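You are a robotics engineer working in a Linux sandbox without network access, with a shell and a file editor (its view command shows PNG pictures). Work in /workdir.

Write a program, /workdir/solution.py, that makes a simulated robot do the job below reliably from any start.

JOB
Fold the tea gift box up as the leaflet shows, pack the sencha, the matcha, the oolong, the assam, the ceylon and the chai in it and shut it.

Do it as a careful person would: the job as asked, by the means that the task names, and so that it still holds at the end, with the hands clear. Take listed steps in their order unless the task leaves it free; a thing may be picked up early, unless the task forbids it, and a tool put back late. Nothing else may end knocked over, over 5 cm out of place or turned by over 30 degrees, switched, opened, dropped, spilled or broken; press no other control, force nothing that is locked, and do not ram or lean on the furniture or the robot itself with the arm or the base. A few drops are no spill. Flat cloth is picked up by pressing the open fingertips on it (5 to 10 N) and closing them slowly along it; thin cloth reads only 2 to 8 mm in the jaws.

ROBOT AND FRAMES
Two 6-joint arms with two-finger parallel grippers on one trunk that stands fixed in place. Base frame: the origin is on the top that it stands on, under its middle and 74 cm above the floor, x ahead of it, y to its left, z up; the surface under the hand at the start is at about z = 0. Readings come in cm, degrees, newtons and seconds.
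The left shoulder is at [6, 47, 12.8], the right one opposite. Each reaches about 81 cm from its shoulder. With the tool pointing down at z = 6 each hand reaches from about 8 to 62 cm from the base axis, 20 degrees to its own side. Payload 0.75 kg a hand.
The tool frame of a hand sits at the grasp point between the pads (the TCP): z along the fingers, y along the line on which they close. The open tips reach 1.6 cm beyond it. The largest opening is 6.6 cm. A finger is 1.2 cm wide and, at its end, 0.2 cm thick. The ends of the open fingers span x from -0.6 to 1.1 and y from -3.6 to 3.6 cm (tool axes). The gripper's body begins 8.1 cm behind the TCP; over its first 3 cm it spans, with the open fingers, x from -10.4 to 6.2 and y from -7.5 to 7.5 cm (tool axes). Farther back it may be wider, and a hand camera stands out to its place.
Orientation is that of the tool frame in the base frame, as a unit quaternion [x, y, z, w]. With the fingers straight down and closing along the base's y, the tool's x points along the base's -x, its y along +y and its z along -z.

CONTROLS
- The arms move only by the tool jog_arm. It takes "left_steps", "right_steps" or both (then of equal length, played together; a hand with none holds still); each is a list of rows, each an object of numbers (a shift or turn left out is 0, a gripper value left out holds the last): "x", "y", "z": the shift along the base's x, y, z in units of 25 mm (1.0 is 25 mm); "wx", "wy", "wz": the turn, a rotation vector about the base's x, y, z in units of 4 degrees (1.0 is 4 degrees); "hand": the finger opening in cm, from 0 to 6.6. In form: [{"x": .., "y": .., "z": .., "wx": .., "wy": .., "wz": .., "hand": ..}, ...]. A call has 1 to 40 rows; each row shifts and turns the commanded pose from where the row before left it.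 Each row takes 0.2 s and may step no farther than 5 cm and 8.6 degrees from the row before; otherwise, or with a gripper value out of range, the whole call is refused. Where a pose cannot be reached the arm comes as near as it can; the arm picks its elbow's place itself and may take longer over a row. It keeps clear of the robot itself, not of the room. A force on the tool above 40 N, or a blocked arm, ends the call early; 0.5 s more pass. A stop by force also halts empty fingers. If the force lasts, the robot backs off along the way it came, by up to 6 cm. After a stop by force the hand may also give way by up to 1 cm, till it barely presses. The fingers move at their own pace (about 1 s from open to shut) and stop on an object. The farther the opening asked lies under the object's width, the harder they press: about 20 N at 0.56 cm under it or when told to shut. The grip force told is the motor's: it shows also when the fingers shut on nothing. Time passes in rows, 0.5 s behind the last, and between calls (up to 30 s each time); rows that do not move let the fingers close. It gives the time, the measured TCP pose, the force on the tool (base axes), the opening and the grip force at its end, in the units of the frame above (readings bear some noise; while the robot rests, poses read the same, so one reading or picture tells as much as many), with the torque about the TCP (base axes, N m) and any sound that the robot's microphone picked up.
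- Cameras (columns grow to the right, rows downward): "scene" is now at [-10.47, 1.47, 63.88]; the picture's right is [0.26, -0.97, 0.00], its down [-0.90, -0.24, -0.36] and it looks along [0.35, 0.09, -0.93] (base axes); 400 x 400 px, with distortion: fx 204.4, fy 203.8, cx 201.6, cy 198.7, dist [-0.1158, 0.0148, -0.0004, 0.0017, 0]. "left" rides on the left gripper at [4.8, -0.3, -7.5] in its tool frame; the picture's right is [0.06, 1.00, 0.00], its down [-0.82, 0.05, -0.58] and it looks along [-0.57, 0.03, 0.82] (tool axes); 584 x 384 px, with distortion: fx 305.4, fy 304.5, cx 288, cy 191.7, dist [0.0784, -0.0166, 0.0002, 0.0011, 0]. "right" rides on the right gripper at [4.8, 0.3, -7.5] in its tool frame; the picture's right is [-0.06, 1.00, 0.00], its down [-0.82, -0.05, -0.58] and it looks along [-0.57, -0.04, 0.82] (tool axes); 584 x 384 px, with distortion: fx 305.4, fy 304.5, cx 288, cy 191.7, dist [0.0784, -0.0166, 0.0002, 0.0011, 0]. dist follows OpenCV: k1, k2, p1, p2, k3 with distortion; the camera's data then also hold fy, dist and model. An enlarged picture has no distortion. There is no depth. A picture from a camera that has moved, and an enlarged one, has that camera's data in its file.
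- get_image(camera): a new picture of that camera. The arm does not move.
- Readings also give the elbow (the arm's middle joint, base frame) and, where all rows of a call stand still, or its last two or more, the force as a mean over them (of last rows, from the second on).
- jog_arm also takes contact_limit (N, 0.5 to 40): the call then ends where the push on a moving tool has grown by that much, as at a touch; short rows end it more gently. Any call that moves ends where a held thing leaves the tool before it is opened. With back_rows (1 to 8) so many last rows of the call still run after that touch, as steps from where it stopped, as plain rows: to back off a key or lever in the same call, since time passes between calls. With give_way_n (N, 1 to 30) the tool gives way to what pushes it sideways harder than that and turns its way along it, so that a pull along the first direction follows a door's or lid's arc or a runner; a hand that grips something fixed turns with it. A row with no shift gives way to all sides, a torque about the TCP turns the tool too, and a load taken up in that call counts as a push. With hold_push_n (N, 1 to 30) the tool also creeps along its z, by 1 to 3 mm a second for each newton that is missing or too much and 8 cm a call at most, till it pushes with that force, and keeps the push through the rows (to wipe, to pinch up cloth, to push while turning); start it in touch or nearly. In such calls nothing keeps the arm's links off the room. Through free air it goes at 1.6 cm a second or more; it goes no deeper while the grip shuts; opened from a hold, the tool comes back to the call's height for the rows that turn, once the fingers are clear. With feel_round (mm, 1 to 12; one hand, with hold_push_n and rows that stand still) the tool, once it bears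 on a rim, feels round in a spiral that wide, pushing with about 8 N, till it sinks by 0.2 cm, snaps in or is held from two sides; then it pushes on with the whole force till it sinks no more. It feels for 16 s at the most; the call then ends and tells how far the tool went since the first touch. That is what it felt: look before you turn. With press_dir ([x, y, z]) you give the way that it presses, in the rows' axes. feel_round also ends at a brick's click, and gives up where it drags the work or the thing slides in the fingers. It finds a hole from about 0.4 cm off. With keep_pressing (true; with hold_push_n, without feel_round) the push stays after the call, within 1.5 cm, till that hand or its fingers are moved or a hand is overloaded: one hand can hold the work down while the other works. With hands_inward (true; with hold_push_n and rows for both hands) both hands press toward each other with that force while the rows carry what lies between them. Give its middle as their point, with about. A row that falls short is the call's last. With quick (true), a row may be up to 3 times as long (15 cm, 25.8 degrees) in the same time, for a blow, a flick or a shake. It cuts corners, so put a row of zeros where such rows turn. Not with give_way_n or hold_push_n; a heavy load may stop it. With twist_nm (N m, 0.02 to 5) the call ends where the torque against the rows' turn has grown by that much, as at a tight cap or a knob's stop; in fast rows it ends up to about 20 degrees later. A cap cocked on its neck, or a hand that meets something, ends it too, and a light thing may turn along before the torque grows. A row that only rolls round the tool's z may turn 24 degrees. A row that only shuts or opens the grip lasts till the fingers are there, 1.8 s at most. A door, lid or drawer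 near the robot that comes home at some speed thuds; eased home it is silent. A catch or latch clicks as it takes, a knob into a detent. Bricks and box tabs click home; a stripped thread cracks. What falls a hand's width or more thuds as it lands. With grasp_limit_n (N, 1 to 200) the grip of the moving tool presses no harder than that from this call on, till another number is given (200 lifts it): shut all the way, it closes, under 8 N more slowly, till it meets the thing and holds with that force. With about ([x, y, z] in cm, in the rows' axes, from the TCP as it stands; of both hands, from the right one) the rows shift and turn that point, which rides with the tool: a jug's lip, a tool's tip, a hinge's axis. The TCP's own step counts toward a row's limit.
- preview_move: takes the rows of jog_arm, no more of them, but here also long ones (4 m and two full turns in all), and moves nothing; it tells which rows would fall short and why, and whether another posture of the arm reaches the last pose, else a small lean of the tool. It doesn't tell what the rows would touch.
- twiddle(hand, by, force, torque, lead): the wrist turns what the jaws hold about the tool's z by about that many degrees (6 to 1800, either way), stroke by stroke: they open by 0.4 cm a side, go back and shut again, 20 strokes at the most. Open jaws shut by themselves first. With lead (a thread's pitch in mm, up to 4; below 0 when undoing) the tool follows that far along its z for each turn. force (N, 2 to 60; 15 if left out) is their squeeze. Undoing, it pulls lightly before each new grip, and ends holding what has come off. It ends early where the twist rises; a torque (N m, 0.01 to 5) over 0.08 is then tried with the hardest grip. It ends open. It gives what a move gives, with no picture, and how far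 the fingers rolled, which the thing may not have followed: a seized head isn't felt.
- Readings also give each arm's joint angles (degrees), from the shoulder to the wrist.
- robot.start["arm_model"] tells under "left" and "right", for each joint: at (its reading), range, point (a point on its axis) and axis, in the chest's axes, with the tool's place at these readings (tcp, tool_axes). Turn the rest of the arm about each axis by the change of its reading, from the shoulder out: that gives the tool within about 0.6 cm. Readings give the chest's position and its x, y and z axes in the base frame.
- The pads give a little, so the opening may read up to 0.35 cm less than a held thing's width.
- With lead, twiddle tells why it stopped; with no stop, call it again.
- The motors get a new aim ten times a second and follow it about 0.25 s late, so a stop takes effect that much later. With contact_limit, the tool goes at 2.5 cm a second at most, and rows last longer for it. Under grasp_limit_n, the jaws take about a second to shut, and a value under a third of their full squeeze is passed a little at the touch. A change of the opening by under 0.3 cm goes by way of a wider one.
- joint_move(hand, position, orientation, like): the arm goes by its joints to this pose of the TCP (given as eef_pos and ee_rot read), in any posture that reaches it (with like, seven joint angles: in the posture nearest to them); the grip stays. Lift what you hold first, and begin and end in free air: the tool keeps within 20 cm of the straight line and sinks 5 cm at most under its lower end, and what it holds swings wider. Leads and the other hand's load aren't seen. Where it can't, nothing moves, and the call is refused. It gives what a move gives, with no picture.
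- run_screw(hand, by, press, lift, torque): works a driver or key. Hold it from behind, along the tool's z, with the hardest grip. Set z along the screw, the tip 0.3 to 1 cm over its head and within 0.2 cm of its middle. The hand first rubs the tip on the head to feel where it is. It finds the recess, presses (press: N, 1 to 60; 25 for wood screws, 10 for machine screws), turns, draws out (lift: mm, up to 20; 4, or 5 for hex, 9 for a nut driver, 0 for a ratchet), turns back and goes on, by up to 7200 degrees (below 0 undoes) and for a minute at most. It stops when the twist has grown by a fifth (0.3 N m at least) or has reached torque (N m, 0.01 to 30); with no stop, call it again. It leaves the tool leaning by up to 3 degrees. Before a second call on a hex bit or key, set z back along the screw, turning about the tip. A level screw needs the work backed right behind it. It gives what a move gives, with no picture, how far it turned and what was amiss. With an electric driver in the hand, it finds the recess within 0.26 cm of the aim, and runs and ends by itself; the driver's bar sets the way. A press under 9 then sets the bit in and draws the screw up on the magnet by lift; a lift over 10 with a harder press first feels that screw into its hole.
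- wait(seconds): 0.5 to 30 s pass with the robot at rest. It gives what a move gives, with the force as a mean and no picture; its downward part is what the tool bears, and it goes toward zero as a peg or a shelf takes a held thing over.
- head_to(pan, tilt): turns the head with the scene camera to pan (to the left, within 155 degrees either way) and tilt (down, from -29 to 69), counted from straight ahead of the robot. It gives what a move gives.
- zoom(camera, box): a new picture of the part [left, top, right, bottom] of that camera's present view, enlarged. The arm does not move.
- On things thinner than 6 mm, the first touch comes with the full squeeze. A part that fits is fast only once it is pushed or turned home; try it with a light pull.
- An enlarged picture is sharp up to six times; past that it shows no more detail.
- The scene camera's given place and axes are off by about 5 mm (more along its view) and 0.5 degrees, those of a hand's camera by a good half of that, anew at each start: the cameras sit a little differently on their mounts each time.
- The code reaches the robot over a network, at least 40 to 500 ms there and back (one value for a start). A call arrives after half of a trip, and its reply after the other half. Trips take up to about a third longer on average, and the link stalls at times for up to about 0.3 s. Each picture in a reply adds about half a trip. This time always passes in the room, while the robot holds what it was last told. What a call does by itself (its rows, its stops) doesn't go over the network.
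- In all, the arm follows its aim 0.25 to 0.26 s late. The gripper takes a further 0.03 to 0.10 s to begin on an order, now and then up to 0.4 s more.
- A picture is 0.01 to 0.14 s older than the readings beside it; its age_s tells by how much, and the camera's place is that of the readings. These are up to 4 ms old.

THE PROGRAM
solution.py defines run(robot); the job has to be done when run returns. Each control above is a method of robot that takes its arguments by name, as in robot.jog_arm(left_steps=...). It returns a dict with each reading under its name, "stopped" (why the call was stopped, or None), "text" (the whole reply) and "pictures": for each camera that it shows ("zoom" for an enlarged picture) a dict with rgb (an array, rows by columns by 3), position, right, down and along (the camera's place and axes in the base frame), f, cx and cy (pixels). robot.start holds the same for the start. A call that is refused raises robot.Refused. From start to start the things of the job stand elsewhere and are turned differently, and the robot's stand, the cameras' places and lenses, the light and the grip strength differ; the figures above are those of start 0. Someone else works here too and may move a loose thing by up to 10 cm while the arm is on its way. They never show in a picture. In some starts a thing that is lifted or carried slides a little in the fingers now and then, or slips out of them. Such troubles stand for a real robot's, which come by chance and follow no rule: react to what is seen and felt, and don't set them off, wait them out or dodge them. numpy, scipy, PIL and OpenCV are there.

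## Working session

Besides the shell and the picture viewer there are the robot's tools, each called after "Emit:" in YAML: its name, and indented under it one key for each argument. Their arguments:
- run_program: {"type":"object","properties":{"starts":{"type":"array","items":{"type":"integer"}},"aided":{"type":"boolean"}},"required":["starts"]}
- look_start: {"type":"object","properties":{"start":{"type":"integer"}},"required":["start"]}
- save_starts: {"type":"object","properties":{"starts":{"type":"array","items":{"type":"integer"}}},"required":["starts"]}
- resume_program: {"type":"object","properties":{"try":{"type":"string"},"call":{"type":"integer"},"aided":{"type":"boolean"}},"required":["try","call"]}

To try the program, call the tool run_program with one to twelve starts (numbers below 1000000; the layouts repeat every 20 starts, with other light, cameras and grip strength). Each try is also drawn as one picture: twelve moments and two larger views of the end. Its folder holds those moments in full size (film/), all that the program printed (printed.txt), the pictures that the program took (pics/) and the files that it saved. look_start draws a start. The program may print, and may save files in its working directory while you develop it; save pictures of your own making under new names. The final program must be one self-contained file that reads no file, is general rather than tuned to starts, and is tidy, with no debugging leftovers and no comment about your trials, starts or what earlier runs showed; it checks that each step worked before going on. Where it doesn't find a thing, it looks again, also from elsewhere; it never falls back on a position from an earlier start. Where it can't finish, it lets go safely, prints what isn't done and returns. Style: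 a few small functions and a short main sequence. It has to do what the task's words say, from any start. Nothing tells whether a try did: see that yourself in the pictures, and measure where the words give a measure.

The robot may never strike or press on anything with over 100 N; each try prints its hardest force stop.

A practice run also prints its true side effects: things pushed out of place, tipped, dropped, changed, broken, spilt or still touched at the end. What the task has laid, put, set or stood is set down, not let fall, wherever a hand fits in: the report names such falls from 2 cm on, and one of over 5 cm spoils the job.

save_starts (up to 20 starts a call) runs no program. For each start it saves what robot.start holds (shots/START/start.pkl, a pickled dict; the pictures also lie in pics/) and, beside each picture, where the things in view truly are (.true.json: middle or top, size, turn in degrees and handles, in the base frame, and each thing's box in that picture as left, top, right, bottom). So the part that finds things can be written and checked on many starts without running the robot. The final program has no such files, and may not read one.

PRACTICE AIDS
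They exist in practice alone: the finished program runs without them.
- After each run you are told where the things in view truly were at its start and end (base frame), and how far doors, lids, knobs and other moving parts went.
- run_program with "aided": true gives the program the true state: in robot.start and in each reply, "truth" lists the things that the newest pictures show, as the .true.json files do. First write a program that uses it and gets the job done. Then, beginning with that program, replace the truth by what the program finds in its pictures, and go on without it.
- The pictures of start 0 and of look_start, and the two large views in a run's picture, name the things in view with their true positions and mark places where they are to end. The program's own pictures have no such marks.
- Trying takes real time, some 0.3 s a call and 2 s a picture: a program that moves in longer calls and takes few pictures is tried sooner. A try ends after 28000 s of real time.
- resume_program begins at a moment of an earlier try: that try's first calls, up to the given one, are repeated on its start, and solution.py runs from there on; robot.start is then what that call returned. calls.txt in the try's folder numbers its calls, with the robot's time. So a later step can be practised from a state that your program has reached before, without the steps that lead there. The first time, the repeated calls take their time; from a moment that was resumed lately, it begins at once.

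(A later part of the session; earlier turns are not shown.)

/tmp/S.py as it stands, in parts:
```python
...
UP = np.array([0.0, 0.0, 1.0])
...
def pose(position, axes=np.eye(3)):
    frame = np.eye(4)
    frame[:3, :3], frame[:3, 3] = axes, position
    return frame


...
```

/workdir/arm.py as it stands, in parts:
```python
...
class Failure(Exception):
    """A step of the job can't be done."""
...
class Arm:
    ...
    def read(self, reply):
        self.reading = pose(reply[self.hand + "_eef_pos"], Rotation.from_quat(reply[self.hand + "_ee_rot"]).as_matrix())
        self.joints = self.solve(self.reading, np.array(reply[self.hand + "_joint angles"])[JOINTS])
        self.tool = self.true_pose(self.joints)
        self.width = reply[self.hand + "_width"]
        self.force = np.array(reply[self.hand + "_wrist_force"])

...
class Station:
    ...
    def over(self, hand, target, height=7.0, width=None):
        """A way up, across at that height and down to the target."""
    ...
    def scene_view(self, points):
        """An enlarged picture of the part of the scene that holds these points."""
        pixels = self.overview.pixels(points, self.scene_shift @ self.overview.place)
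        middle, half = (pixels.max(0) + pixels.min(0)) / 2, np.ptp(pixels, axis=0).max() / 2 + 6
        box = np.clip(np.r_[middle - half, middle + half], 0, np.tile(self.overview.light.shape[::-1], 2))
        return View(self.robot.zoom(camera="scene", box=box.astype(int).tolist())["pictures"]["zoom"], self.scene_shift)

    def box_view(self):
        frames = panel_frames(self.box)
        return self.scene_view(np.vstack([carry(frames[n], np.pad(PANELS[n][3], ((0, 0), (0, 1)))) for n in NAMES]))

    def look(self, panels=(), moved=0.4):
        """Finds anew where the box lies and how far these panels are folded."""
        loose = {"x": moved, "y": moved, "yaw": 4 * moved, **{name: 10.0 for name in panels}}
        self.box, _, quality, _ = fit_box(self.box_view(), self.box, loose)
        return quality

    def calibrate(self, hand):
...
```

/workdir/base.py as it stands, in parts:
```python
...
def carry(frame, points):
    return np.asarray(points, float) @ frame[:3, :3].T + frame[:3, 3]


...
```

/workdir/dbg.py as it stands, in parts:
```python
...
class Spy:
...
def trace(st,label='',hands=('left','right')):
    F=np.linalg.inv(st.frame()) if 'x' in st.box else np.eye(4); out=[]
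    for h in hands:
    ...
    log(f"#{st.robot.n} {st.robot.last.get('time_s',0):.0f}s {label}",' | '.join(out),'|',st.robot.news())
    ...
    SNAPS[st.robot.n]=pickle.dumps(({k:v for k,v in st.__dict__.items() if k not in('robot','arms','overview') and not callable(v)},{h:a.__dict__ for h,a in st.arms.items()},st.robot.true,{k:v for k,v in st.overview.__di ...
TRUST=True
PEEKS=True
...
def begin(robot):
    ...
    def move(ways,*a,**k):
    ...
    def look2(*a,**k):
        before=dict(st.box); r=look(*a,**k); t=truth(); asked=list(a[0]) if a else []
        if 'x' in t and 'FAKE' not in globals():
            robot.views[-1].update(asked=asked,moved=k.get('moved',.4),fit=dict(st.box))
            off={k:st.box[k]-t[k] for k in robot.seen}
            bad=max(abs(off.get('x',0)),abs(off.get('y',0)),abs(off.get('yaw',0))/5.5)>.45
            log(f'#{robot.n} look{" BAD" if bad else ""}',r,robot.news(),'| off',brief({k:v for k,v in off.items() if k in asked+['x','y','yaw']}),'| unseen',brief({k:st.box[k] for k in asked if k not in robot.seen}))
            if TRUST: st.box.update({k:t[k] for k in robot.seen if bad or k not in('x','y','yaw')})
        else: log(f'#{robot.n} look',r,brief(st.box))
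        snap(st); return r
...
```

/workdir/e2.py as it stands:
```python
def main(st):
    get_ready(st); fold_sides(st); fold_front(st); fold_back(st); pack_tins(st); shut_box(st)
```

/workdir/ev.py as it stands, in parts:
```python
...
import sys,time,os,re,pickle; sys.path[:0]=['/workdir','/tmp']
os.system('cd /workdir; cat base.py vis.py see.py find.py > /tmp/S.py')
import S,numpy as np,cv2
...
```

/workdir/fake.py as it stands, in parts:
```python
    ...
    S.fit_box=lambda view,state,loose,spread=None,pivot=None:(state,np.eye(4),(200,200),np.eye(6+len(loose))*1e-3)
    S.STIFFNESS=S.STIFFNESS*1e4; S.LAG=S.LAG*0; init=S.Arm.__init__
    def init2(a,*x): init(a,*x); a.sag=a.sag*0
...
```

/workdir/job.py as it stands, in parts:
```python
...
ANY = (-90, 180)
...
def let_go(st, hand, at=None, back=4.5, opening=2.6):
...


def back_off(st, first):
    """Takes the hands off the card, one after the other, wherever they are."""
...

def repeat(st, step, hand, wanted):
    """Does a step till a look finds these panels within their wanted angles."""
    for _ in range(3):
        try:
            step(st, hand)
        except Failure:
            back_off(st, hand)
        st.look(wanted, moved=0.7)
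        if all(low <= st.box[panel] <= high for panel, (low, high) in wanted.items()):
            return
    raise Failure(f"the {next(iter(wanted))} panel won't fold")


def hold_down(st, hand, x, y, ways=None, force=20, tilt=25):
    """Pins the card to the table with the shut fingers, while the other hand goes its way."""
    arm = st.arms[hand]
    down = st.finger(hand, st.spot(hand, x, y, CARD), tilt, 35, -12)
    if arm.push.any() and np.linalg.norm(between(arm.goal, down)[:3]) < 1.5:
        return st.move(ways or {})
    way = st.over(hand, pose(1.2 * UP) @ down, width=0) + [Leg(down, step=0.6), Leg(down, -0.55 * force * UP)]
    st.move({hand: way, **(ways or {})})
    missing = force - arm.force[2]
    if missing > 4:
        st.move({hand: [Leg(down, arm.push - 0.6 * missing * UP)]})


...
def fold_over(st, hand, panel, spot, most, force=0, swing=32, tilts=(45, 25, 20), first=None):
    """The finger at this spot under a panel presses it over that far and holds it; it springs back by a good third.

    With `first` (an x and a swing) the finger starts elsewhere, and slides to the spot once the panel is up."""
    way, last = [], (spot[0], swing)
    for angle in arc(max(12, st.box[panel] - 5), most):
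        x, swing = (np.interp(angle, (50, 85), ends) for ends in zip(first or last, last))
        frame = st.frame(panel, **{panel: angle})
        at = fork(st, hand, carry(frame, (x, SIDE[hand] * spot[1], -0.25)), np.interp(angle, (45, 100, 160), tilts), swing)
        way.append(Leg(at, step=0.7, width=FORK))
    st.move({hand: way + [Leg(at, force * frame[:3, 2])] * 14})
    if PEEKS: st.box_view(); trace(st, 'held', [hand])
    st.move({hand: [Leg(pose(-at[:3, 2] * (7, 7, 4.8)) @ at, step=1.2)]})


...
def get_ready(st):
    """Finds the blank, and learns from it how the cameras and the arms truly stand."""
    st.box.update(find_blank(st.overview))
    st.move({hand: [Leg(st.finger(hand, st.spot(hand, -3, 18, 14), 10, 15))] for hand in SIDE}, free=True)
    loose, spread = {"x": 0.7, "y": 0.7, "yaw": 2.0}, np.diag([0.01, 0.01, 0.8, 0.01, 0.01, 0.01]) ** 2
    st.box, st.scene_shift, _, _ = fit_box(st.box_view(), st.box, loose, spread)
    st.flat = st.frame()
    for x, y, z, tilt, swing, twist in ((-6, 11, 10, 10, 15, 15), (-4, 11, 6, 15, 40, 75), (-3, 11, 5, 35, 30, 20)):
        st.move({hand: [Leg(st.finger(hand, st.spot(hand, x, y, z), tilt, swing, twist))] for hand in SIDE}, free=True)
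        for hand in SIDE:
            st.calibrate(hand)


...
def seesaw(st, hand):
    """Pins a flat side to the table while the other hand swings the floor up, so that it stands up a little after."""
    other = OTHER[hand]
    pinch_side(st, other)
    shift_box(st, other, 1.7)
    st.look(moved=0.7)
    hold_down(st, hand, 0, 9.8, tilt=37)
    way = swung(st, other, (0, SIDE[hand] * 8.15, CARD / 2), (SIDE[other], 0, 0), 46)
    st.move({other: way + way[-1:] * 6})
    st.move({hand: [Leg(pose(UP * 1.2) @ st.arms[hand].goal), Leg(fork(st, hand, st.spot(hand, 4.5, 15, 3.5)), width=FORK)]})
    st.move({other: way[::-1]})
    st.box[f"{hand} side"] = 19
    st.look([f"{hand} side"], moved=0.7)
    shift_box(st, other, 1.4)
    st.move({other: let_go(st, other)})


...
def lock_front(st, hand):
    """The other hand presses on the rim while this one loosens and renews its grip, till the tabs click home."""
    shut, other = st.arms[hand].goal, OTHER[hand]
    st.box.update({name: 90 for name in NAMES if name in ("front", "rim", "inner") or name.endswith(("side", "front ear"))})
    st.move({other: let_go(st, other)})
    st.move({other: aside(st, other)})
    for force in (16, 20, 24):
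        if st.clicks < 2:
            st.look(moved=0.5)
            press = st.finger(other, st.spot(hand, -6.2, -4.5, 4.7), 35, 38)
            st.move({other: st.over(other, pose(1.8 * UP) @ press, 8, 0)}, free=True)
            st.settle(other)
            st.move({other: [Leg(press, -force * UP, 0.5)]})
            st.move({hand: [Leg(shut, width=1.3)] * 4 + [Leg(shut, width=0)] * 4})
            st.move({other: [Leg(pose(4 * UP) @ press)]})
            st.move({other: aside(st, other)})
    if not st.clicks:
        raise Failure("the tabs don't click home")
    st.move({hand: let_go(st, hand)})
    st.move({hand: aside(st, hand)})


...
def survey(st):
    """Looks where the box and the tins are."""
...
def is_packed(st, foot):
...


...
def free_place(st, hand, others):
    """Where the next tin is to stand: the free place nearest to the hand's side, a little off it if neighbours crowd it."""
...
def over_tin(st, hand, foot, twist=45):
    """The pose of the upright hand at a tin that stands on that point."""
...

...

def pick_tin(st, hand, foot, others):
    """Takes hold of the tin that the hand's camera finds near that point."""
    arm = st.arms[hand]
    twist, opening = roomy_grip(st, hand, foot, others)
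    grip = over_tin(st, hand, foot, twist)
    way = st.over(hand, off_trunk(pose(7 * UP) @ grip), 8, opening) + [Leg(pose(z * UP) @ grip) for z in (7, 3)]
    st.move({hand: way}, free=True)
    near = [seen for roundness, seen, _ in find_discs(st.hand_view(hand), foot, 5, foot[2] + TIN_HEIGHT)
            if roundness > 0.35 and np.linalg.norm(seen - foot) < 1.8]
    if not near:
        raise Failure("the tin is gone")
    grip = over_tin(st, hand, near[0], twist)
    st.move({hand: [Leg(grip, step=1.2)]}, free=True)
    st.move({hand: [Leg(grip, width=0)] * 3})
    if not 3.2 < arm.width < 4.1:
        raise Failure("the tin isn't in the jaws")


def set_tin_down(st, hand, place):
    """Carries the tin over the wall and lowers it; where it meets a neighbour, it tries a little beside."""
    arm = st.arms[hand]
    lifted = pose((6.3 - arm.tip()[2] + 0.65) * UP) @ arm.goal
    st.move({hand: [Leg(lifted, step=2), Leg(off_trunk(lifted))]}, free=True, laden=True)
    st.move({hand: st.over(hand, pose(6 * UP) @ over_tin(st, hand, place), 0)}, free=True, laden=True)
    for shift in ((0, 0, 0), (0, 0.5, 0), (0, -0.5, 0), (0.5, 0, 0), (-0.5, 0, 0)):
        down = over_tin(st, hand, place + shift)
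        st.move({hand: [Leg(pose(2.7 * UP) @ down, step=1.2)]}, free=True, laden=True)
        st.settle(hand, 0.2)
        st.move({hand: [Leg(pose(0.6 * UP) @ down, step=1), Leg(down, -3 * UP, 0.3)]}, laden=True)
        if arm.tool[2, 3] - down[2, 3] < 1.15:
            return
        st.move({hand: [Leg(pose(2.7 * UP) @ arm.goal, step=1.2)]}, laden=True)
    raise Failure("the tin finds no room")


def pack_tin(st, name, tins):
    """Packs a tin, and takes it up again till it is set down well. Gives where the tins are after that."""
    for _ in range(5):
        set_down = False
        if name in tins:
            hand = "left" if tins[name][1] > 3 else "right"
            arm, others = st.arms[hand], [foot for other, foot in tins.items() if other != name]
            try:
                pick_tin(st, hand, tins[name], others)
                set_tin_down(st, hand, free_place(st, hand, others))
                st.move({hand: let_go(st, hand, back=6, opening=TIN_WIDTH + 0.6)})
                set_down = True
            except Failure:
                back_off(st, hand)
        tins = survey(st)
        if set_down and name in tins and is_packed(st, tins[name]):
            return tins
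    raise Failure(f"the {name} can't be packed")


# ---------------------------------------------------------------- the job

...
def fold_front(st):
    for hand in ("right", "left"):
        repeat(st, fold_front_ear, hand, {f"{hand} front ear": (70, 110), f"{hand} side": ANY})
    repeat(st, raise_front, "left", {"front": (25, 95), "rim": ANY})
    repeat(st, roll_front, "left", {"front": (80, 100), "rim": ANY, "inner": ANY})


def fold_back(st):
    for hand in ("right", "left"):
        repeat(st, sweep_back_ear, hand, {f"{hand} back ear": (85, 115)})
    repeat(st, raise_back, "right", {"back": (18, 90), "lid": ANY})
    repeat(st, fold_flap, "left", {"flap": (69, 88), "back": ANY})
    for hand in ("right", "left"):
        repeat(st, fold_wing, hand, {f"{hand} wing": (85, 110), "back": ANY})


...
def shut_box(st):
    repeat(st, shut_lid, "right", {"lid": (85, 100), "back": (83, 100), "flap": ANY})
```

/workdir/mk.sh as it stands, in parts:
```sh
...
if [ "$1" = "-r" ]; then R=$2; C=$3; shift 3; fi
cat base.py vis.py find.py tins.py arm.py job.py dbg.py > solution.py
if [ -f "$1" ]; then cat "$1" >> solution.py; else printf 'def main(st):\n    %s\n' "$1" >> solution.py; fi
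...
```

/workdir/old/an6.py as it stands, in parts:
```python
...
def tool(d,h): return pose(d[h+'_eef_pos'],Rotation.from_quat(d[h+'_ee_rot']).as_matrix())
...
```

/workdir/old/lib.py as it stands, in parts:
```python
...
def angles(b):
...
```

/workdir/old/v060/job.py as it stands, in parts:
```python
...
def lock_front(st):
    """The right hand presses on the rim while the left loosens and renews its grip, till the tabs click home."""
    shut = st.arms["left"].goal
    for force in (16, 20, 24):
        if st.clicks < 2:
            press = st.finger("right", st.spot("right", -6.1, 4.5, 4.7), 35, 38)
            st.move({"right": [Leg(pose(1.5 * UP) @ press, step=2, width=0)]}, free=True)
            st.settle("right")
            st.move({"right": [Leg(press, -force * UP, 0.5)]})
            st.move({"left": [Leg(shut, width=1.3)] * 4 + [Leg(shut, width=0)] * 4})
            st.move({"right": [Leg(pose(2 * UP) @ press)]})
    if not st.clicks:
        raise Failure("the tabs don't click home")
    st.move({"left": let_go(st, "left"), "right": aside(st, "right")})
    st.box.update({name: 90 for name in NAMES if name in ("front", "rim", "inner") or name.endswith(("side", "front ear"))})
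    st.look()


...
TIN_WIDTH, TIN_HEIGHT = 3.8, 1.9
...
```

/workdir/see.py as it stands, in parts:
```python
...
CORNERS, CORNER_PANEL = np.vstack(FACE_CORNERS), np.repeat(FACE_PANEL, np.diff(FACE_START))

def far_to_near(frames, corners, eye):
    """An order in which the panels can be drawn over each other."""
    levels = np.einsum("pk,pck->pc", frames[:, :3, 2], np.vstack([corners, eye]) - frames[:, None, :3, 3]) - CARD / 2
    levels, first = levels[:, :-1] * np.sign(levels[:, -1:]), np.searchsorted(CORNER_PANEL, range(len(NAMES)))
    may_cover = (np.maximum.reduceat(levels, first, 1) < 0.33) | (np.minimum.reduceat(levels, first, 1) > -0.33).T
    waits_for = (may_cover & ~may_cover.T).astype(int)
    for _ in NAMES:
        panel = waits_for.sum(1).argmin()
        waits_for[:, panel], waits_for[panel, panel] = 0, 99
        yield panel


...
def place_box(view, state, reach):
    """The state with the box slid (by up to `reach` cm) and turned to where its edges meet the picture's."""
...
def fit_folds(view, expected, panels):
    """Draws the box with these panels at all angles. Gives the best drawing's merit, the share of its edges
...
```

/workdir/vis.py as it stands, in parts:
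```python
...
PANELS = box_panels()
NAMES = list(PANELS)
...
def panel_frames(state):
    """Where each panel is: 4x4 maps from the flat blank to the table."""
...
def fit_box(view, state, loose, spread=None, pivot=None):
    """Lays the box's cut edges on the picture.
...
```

```bash
cd /workdir; mkdir -p old/v067; cp *.py mk.sh old/v067/
python3 - <<'E'
import re
def sub(f,a,b,n=1):
    s=open(f).read(); assert s.count(a)>=1,(f,a); open(f,'w').write(s.replace(a,b) if n==0 else s.replace(a,b,n))
sub('mk.sh','cat base.py vis.py find.py','cat base.py vis.py see.py find.py')
sub('arm.py','''    def box_view(self):
        frames = panel_frames(self.box)
        return self.scene_view(np.vstack([carry(frames[n], np.pad(PANELS[n][3], ((0, 0), (0, 1)))) for n in NAMES]))

    def look(self, panels=(), moved=0.4):
        """Finds anew where the box lies and how far these panels are folded."""
        loose = {"x": moved, "y": moved, "yaw": 4 * moved, **{name: 10.0 for name in panels}}
        self.box, _, quality, _ = fit_box(self.box_view(), self.box, loose)
        return quality
''','''    def look(self, panels=(), guesses=()):
        """Finds anew where the box lies and how far these panels are folded; `guesses` are other ways it may stand."""
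        for _ in range(2):
            states = [{**self.box, **guess} for guess in ({}, *guesses)]
            view = self.scene_view(np.vstack([box_corners(state) for state in states]))
            fits = [fit_folds(view, place_box(view, state, 5), panels) for state in states]
            _, quality, state = max(fits, key=lambda fit: fit[0])
            if quality > 0.33:
                self.box = state
                return quality
            view = self.scene_view(np.vstack([box_corners(self.box) + shift for shift in ((12, 12, 0), (-12, -12, 0))]))
            self.box = place_box(view, self.box, 14)
        raise Failure("the box isn't seen")
''')
sub('see.py','''def far_to_near(''','''def box_corners(state):
    frames = np.array(list(panel_frames(state).values()))[CORNER_PANEL]
    return np.einsum("nij,nj->ni", frames[:, :3, :3], CORNERS) + frames[:, :3, 3]


def far_to_near(''')
sub('job.py','''def repeat(st, step, hand, wanted):
    """Does a step till a look finds these panels within their wanted angles."""
    for _ in range(3):
        try:
            step(st, hand)
        except Failure:
            back_off(st, hand)
        st.look(wanted, moved=0.7)
''','''def repeat(st, step, hand, wanted, mishaps=()):
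    """Does a step till a look finds these panels within their wanted angles, rather than one of the mishaps."""
    for _ in range(3):
        try:
            step(st, hand)
            st.look(wanted, mishaps)
        except Failure:
            back_off(st, hand)
            st.look(wanted, mishaps)
''')
sub('job.py','fit_box(st.box_view(), st.box','fit_box(st.scene_view(box_corners(st.box)), st.box')
sub('job.py','st.look(moved=0.7)','st.look()')
sub('job.py',', moved=0.7)',')',0)
sub('job.py','st.look(moved=0.5)','st.look()')
sub('job.py','st.box_view(); trace','st.scene_view(box_corners(st.box|{"back":90,"lid":0})); trace',0)
sub('job.py','''    if PEEKS: st.scene_view(box_corners(st.box|{"back":90,"lid":0})); trace(st, 'held', [hand])\n''','')
sub('job.py','''{"front": (80, 100), "rim": ANY, "inner": ANY})''','''{"front": (80, 100)},
           [{"front": 45, "rim": 45, "inner": inner} for inner in (0, 45, 90)])''')
sub('job.py','"flap": (69, 88)','"flap": (55, 88)')
sub('job.py','''{"lid": (85, 100), "back": (83, 100), "flap": ANY})''','''{"lid": (85, 100), "back": (83, 100)},
           [{"back": back, "lid": lid, "flap": 65} for back, lid in ((84, 48), (45, 48), (15, 0))])''')
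sub('dbg.py','TRUST=True','TRUST=False')
sub('dbg.py',"moved=k.get('moved',.4),",'')
sub('dbg.py',"""look{" BAD" if bad else ""}',r,""","""look{" BAD" if bad else ""} q{r:.2f}',""")
sub('dbg.py',"bad=max(abs(off.get('x',0)),abs(off.get('y',0)),abs(off.get('yaw',0))/5.5)>.45","bad=max(abs(off.get('x',0)),abs(off.get('y',0)),abs(off.get('yaw',0))/5.5,*[abs(off.get(k,0))/20 for k in asked])>.45")
sub('fake.py',"    S.STIFFNESS=","    S.place_box=lambda v,s,r:s; S.fit_folds=lambda v,s,p:(0,1,s)\n    S.STIFFNESS=")
E
grep -n "moved" *.py | grep -v solution; ./mk.sh e2.py; python3 fake.py 15 4
```

```text
arm.py:38:        at, on, *moved = (view.pixels(points + d, pose(shift) @ mount) for d in (0, 0.01 * along, *(-0.01 * np.eye(3))))
arm.py:46:        slopes = np.stack([((m - at) * normal).sum(1) / 0.01 for m in moved], 1)
job.py:546:    """A pose moved ahead to where the hand can turn freely."""
start 15
  straighten_ear:931 left jump -30.7;
  pinch:820<fold_front_ear:989 right pole 3.0;
  pinch:820<fold_flap:1129 left limit 7.9; left leaflet 1.2;
  fold_over:862<fold_flap:1134 hands 1.6;
  fold_over:862<fold_wing:1148 hands 1.6;
  fold_over:862<fold_wing:1148 hands 1.6;
  set_tin_down:1305 right jump -25.0;
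  park:752<survey:1228 right jump -25.9;
  bring_lid_over:1177<shut_lid:1193 left jump -25.6;
time 602 []
start 4
  pinch:820<fold_flap:1129 left limit 7.9;
  fold_over:862<fold_flap:1134 hands 1.6;
  fold_over:862<fold_wing:1148 hands 1.6;
  fold_over:862<fold_wing:1148 hands 1.6;
  pick_tin:1294 right pole 3.2;
  set_tin_down:1305 right jump -23.5;
  park:752<survey:1228 right jump -25.7;
  bring_lid_over:1177<shut_lid:1193 left jump -25.6; right leaflet 1.2;
  bring_lid_over:1180<shut_lid:1193 right leaflet 1.2;
  bring_lid_over:1181<shut_lid:1193 right leaflet 1.3;
time 602 []
```

```bash
cd /workdir; python3 summ.py 63 | sed 's/.*\[wing#[0-9]*\]//' | cut -c1-420; grep -h -B3 -A8 '^!! set_tin\|^!! pick_tin' runs/06[13]*/log.txt | cut -c1-200 | head -90
```

```text
## 063_start0
  [tin se#166]  [tin ma#181]  [tin oo#196]  [tin as#211]  [tin ce#224] BAD#238  [tin ch#239]  [shut#254] BAD#274 DONE
## 063_start1
  [tin se#163]  [tin ma#176]  [tin oo#191]  [tin as#204]  [tin ce#219]  [tin ch#232] BAD#246  [shut#247] BAD#267  [shut#267] BAD#287  [shut#287] FAILURE the lid panel won't fold
## 063_start11
  [tin se#176]  [tin ma#191]  [tin oo#206]  [tin as#221]  [tin ce#236] BAD#250  [tin ch#251]  [shut#266] BAD#286  [shut#286]  [shut#306] FAILURE the lid panel won't fold
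## 063_start13
 [wedge#11]  [lift#11]  [str#24]  [side#28]  [seesaw#36]  [side#48]  [fear#60]  [fear#69]  [raise#78]  [roll#90]  [lock#97]  [bear#110]  [bear#116]  [back#122] BAD#134  [back#134] BAD#146  [back#146] BAD#158 FAILURE the back panel won't fold
## 063_start14
  [tin se#168] BAD#180  [tin ma#181]  [tin oo#200]  [tin as#215]  [tin ce#230]  [tin ch#245]  [shut#260] BAD#280  [shut#280] BAD#300  [shut#300] BAD#320 FAILURE the lid panel won't fold
## 063_start15
 [wedge#11]  [lift#11] STOP ! a move was stopped  [back_off#15]  [lift#21] STOP ! a move was stopped  [back_off#24]  [lift#30] STOP ! a move was stopped  [back_off#33] ! the left back ear pan  [back_off#39]  [wedge#45]  [lift#45] STOP ! a move was stopped  [back_off#48]  [lift#54] STOP ! a move was stopped  [back_off#57]  [lift#63] STOP ! a move was stopped  [back_off#66] ! the left back ear pan  [back_off#72]  [wedg
## 063_start17
  [tin se#163]  [tin ma#178]  [tin oo#193]  [tin as#208]  [tin ce#223]  [tin ch#238]  [shut#253] BAD#272  [shut#272]  [shut#292] FAILURE the lid panel won't fold
## 063_start19
  [tin se#168]  [tin ma#183]  [tin oo#198] BAD#212  [tin as#213]  [tin ce#228] BAD#242  [tin ch#243] BAD#257  [shut#258] BAD#278 DONE
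## 063_start2
 BAD#159  [tin se#162]  [tin ma#177]  [tin oo#190] BAD#204  [tin as#205]  [tin ce#220]  [tin ch#235]  [shut#250] BAD#270  [shut#270] BAD#290 DONE
## 063_start4
 BAD#165  [tin se#168] ! a move was stopped  [back_off#172]  [tin ma#196]  [tin oo#211]  [tin as#224] BAD#236  [tin ce#237] BAD#249  [tin ch#250] BAD#264  [shut#265] BAD#285  [shut#285] BAD#305  [shut#305] BAD#325 FAILURE the lid panel won't fold
## 063_start6
  [tin se#167]  [tin ma#182]  [tin oo#197]  [tin as#212]  [tin ce#227]  [tin ch#242]  [shut#257] BAD#277  [shut#277]  [shut#297] FAILURE the lid panel won't fold
## 063_start9
 BAD#187  [tin se#188]  [tin ma#203]  [tin oo#218]  [tin as#233]  [tin ce#248]  [tin ch#261]  [shut#276] BAD#296  [shut#296]  [shut#316] FAILURE the lid panel won't fold
#187 515s  l -3.0,9.9,2.6 e -0.4,0.6,-1.0 F 0,-1,2 w5.6 | 
#189 518s  l -3.0,9.7,0.4 e -0.3,0.5,-0.3 F -1,7,20 w5.5 | 
#190 519s  l -3.0,9.2,0.3 e -0.2,0.0,-0.3 F -1,0,11 w2.0 | y=6.2 yaw=0
!! pick_tin left: the tin isn't in the jaws
#191 523s  l -2.8,9.4,6.1 e -0.1,0.3,-0.5 F 0,0,-3 w4.4 | x=12.2 y=5.7 yaw=1
#192 526s  l 10.8,28.5,12.0 e -0.3,-0.3,0.0 F -4,2,-2 w4.4 | r 12.3,-29.4,12.5 e 0.2,-0.2,0.5 F -3,-3,-3 | 
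#193 look (136, 223)  | off x=0.1 | unseen back=16
#194 survey  se(-2.7,9.9) ma(-7.9,-17.2) oo(3.2,22.9) as(-1.5,-19.3) ce(21.1,20.2) ch(8.5,-20.8)
== pick_tin left #194
#195 532s  l -2.7,9.7,2.9 e -0.1,0.3,-0.7 F -0,-2,2 w5.5 | 
#197 534s  l -3.0,9.9,0.3 e -0.1,0.3,-0.3 F 1,2,9 w5.5 | 
#198 536s  l -3.1,9.6,0.3 e -0.1,0.0,-0.3 F -1,-3,6 w2.3 | y=6.4 yaw=-2
!! pick_tin left: the tin isn't in the jaws
  TEXT ["left hand out of reach, approached as far as the arm can: row 1 (row 1: the arm can't take that pose from this posture; short by 0.0 cm and 3.0 degrees)"]
#199 538s  l -3.0,9.6,0.3 e 0.0,0.0,0.0 F -0,-2,-0 w4.4 | 
!! pack_tin sencha: a move was stopped
FAILURE a move was stopped
--
#186 448s  r -7.1,-19.5,4.1 e 0.1,0.4,0.5 F -1,1,2 w5.6 | 
  TEXT ["right hand out of reach, approached as far as the arm can: row 2 (row 2: the arm would meet the robot's body; short by 0.8 cm and 0.0 degrees)"]
#188 449s  r -7.1,-19.8,2.7 e 0.0,0.0,0.0 F -0,1,3 w5.6 | 
!! pick_tin right: a move was stopped
#189 452s  r -7.1,-20.1,7.9 e 0.1,-0.3,-0.7 F 1,1,-4 w4.4 | 
#190 455s  l 8.1,25.3,12.3 e -0.2,-0.3,0.3 F 2,-1,2 w4.4 | r 15.1,-32.1,11.6 e -0.1,-0.2,-0.4 F -2,-2,-2 w4.4 | 
#191 look (178, 306)  | off x=0.1 back=-2 | unseen 
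#192 survey  se(-2.5,4.6) ma(-7.2,-20.2) oo(-3.0,19.6) as(4.1,-23.8) ce(12.2,19.5) ch(12.3,-20.6)
== pick_tin right #192
#193 459s  r -7.2,-20.3,3.1 e -0.0,-0.4,-0.6 F -0,-0,2 w5.6 | 
  TEXT ["right hand out of reach, approached as far as the arm can: row 2 (row 2: the arm would meet the robot's body; short by 0.8 cm and 0.0 degrees)"]
#195 461s  r -7.2,-20.2,2.1 e 0.0,0.0,0.0 F -0,1,3 w5.6 | 
!! pick_tin right: a move was stopped
#196 463s  r -7.1,-20.4,7.3 e 0.1,-0.3,-0.8 F 0,0,-4 w4.4 | 
#197 465s  l 8.2,25.4,12.1 e -0.1,-0.3,0.1 F -4,1,-1 w4.4 | r 15.1,-32.1,11.5 e -0.1,-0.2,-0.5 F -0,0,-3 w4.4 | 
#198 look (177, 306)  | off x=0.1 back=-2 | unseen 
#199 survey  se(-2.5,4.6) ma(-7.2,-20.2) oo(-3.0,19.5) as(4.2,-23.8) ce(12.2,19.5) ch(12.3,-20.6)
== pick_tin right #199
#200 470s  r -7.2,-20.2,3.0 e -0.0,-0.3,-0.6 F 1,0,2 w5.6 | 
  TEXT ["right hand out of reach, approached as far as the arm can: row 2 (row 2: the arm would meet the robot's body; short by 1.0 cm and 0.0 degrees)"]
#202 472s  r -7.2,-20.0,2.4 e 0.0,0.0,0.0 F -0,1,3 w5.6 | 
!! pick_tin right: a move was stopped
  TEXT ["right hand out of reach, approached as far as the arm can: row 1 (row 1: the arm would meet the robot's body; short by 0.6 cm and 1.0 degrees)"]
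#203 473s  r -7.2,-20.1,2.2 e 0.0,0.0,0.0 F 0,-2,0 w4.4 | 
!! pack_tin matcha: a move was stopped
FAILURE a move was stopped
--
#188 464s  l -11.2,20.5,4.0 e 0.5,0.3,0.4 F -0,-1,2 w5.6 | 
  TEXT ["left hand out of reach, approached as far as the arm can: row 2 (row 2: the arm would meet the robot's body; short by 1.0 cm and 0.0 degrees)"]
#190 465s  l -11.2,20.4,3.0 e 0.0,0.0,0.0 F -1,-1,4 w5.6 | 
!! pick_tin left: a move was stopped
#191 467s  l -11.5,20.8,8.8 e -0.3,0.4,-0.2 F -0,0,-4 w4.4 | 
#192 469s  l 8.8,25.8,11.8 e -0.6,-0.1,-0.2 F -4,1,-2 w4.4 | r 15.7,-31.9,11.7 e 0.1,-0.2,-0.3 F 2,2,2 | 
#193 look (164, 285)  | off back=-2 | unseen 
#194 survey  se(-11.9,20.1) ma(-6.4,-21.4) oo(-1.2,20.8) as(0.3,-20.7) ce(7.2,20.8) ch(8.3,-18.1)
== pick_tin left #194
#195 473s  l -11.5,20.3,3.2 e 0.1,0.4,-0.4 F 0,-0,3 w5.6 | 
  TEXT ["left hand out of reach, approached as far as the arm can: row 1 (row 1: the arm would meet the robot's body; short by 0.5 cm and 0.0 degrees)"]
#197 474s  l -11.5,20.1,2.9 e 0.0,0.0,0.0 F 1,0,4 w5.6 | 
!! pick_tin left: a move was stopped
#198 476s  l -11.6,20.7,8.7 e -0.1,0.5,-0.2 F -0,-1,-4 w4.4 | 
#199 479s  l 9.0,26.7,11.8 e -0.4,0.8,-0.2 F -5,-0,-2 w4.4 | r 15.7,-31.9,11.8 e 0.1,-0.2,-0.2 F -2,-1,-2 | 
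#200 look (165, 292)  | off back=-2 | unseen 
#201 survey  se(-11.9,20.1) ma(-6.4,-21.4) oo(-1.2,20.8) as(0.3,-20.7) ce(7.2,20.8) ch(8.3,-18.1)
== pick_tin left #201
#202 483s  l -11.3,20.7,3.4 e 0.3,0.6,-0.2 F 0,-0,2 w5.6 | 
  TEXT ["left hand out of reach, approached as far as the arm can: row 1 (row 1: the arm would meet the robot's body; short by 1.0 cm and 0.0 degrees)"]
#204 484s  l -11.3,20.7,3.4 e 0.0,0.0,0.0 F 1,-0,3 w5.6 | 
!! pick_tin left: a move was stopped
#205 486s  l -11.4,21.0,9.4 e -0.1,0.2,0.0 F 0,-2,-4 w4.4 | 
#206 488s  l 8.9,26.1,11.7 e -0.5,0.2,-0.3 F -5,0,-2 w4.4 | r 15.9,-31.6,12.4 e 0.3,0.1,0.4 F -3,-3,-1 | 
#207 look (161, 283)  | off back=-2 | unseen 
#208 survey  se(-11.9,20.1) ma(-6.4,-21.4) oo(-1.2,20.8) as(0.3,-20.7) ce(7.2,20.8) ch(8.3,-18.1)
== pick_tin left #208
#209 492s  l -11.6,20.4,3.5 e 0.0,0.2,-0.2 F 2,-1,3 w5.6 | 
  TEXT ["left hand out of reach, approached as far as the arm can: row 1 (row 1: the arm would meet the robot's body; short by 0.5 cm and 0.0 degrees)"]
#211 494s  l -11.6,20.2,3.0 e 0.0,0.0,0.0 F 1,-0,3 w5.6 | 
!! pick_tin left: a move was stopped
#212 496s  l -11.5,20.7,8.8 e 0.1,0.4,-0.1 F 1,-1,-4 w4.4 | 
#213 498s  l 9.4,25.9,12.0 e -0.0,-0.0,-0.0 F -4,1,-3 w4.4 | r 15.7,-31.7,11.9 e 0.1,0.0,-0.1 F 0,1,2 | 
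#214 look (166, 292)  | off back=-2 | unseen 
#215 survey  se(-11.9,20.1) ma(-6.4,-21.4) oo(-1.2,20.8) as(0.3,-20.7) ce(7.2,20.8) ch(8.3,-18.1)
== pick_tin left #215
#216 502s  l -11.5,20.1,3.6 e 0.1,-0.0,-0.0 F 1,-1,2 w5.6 | 
  TEXT ["left hand out of reach, approached as far as the arm can: row 1 (row 1: the arm would meet the robot's body; short by 0.4 cm and 0.0 degrees)"]
#218 503s  l -11.5,20.1,3.0 e 0.0,0.0,0.0 F 0,-1,4 w5.6 | 
!! pick_tin left: a move was stopped
#219 505s  l -11.4,20.5,8.8 e 0.2,0.5,-0.2 F -1,-1,-5 w4.4 | 
#220 508s  l 9.4,26.3,11.6 e -0.0,0.4,-0.4 F -5,-0,-3 w4.4 | r 15.7,-31.8,11.8 e 0.1,-0.1,-0.2 F -2,-3,0 | 
#221 look (169, 292)  | off back=-2 | unseen 
#222 survey  se(-11.9,20.1) ma(-6.4,-21.4) oo(-1.2,20.8) as(0.3,-20.7) ce(7.2,20.8) ch(8.3,-18.1)
!! pack_tin sencha: the sencha can't be packed
```

```bash
cd /workdir; python3 - <<'E'
def sub(f,a,b,n=1):
    s=open(f).read(); assert s.count(a)>=1,(f,a); open(f,'w').write(s.replace(a,b) if n==0 else s.replace(a,b,n))
sub('job.py','''    """Takes hold of the tin that the hand's camera finds near that point."""''','''    """Takes hold of the tin that the hand's camera finds near that point. Gives where it stood, and the hand's twist."""''')
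sub('job.py','''    if not 3.2 < arm.width < 4.1:
        raise Failure("the tin isn't in the jaws")


def set_tin_down(st, hand, place):''','''    if not holds_tin(st.arms[hand]):
        raise Failure("the tin isn't in the jaws")
    return near[0], twist


def set_tin_down(st, hand, place, twist=45):''')
sub('job.py','''def pick_tin(st''','''def holds_tin(arm):
    return abs(arm.width + 0.15 - TIN_WIDTH) < 0.45


def pick_tin(st''')
sub('job.py','''    arm = st.arms[hand]
    twist, opening = roomy_grip''','''    twist, opening = roomy_grip''')
sub('job.py','st.over(hand, pose(6 * UP) @ over_tin(st, hand, place), 0)','st.over(hand, pose(6 * UP) @ over_tin(st, hand, place, twist), 0)')
sub('job.py','down = over_tin(st, hand, place + shift)','down = over_tin(st, hand, place + shift, twist)')
sub('job.py','''        if arm.tool[2, 3] - down[2, 3] < 1.15:
            return
''','''        if arm.tool[2, 3] - down[2, 3] < 1.15:
            return st.move({hand: let_go(st, hand, back=6, opening=TIN_WIDTH + 0.6)})
''')
s=open('job.py').read()
a=s.index('def pack_tin(st, name, tins):'); b=s.index('# ---------------------------------------------------------------- the job')
s=s[:a]+'''def move_tin(st, foot, others):
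    """Takes a tin into the box, or failing that back to where it stood. Tells whether it was set down in the box."""
    hand = "left" if foot[1] > 3 else "right"
    with suppress(Failure):
        origin = pick_tin(st, hand, foot, others)
        with suppress(Failure):
            set_tin_down(st, hand, free_place(st, hand, others))
            return True
        if holds_tin(st.arms[hand]):
            set_tin_down(st, hand, *origin)
    back_off(st, hand)
    return False


def pack_tin(st, name, tins):
    """Packs a tin, and takes it up again till it is set down well. Gives where the tins are after that."""
    for _ in range(5):
        set_down = name in tins and move_tin(st, tins[name], [foot for other, foot in tins.items() if other != name])
        tins = survey(st)
        if set_down and name in tins and is_packed(st, tins[name]):
            return tins
    raise Failure(f"the {name} can't be packed")


'''+s[b:]
open('job.py','w').write(s)
sub('job.py','''for back, lid in ((84, 48), (45, 48), (15, 0))])''','''for back, lid in ((90, 90), (84, 48), (45, 48), (15, 0))])''')
E
./mk.sh e2.py; python3 fake.py 15 | tail -3; grep -c "left the tool" runs/06[13]*/log.txt | tr '\n' ' '; python3 sec.py 63 4 'tin' 2,3,4 | cut -c1-220
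```

```text
  park:752<survey:1228 right jump -25.9;
  bring_lid_over:1177<shut_lid:1193 left jump -25.6;
time 602 []
runs/061_start1/log.txt:0 runs/061_start10/log.txt:1 runs/061_start12/log.txt:1 runs/061_start14/log.txt:1 runs/061_start16/log.txt:0 runs/061_start18/log.txt:0 runs/061_start3/log.txt:1 runs/061_start4/log.txt:1 runs/061_start5/log.txt:1 runs/061_start6/log.txt:0 runs/061_start7/log.txt:0 runs/061_start8/log.txt:0 runs/063_start0/log.txt:0 runs/063_start1/log.txt:0 runs/063_start11/log.txt:1 runs/063_start13/log.txt:0 runs/063_start14/log.txt:0 runs/063_start15/log.txt:0 runs/063_start17/log.txt:0 runs/063_start19/log.txt:0 runs/063_start2/log.txt:0 runs/063_start4/log.txt:0 runs/063_start6/log.txt:0 runs/063_start9/log.txt:1 ## 063_start4
== pick_tin left #168
#170  l -11.6,19.7,4.0 e 0.3,0.1,0.3 F 1,-0,3 w5.6
  TEXT ["left hand out of reach, approached as far as the arm can: row 2 (row 2: the arm would meet the robot's body; short by 1.0 cm and 0.0 degrees)"]
#172  l -11.6,19.4,2.7 e 0.0,0.0,0.0 F 0,-1,3 w5.6
!! pick_tin left: a move was stopped
== pick_tin left #180
#184  l -11.8,19.6,3.4 e 0.2,0.1,-0.2 F 0,0,3 w5.6
#186  l -12.0,19.5,0.5 e 0.1,0.0,-0.1 F -1,0,3 w5.6
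#187  l -12.0,19.5,0.5 e 0.1,0.0,-0.2 F 0,-2,8 w3.6
== set_tin_down left #187
#188  l -3.7,20.0,7.0 e -0.1,-0.4,-0.1 F -1,4,-1 w3.6
#189  l -2.0,4.7,6.7 e 0.2,0.2,-0.3 F -2,5,-1 w3.6
#190  l -2.0,4.7,3.5 e 0.1,0.2,-0.1 F 1,-1,2 w3.6
#191  l -2.2,4.6,3.5 e -0.0,0.1,-0.1 F -1,-1,2 w3.6
#192  l -2.2,4.6,0.9 e -0.0,0.1,-0.1 F 0,1,6 w3.6
#193  l -2.2,4.6,6.9 e -0.0,0.1,-0.0 F 0,-1,-5 w4.5 | y=10.3 yaw=-8
#194  l 9.1,25.4,12.3 e 0.0,-0.1,0.3 F -4,-0,-3 w4.5 | r 15.1,-32.2,11.9 e -0.2,0.0,-0.1 F -2,-1,-1 w3.2
#195 look (180, 337)  | off x=0.4 yaw=1 back=-5
#196 survey  se(-2.2,4.3) ma(-6.1,-22.5) oo(-2.0,19.8) as(0.5,-21.7) ce(6.3,20.1) ch(8.5,-18.8)
```

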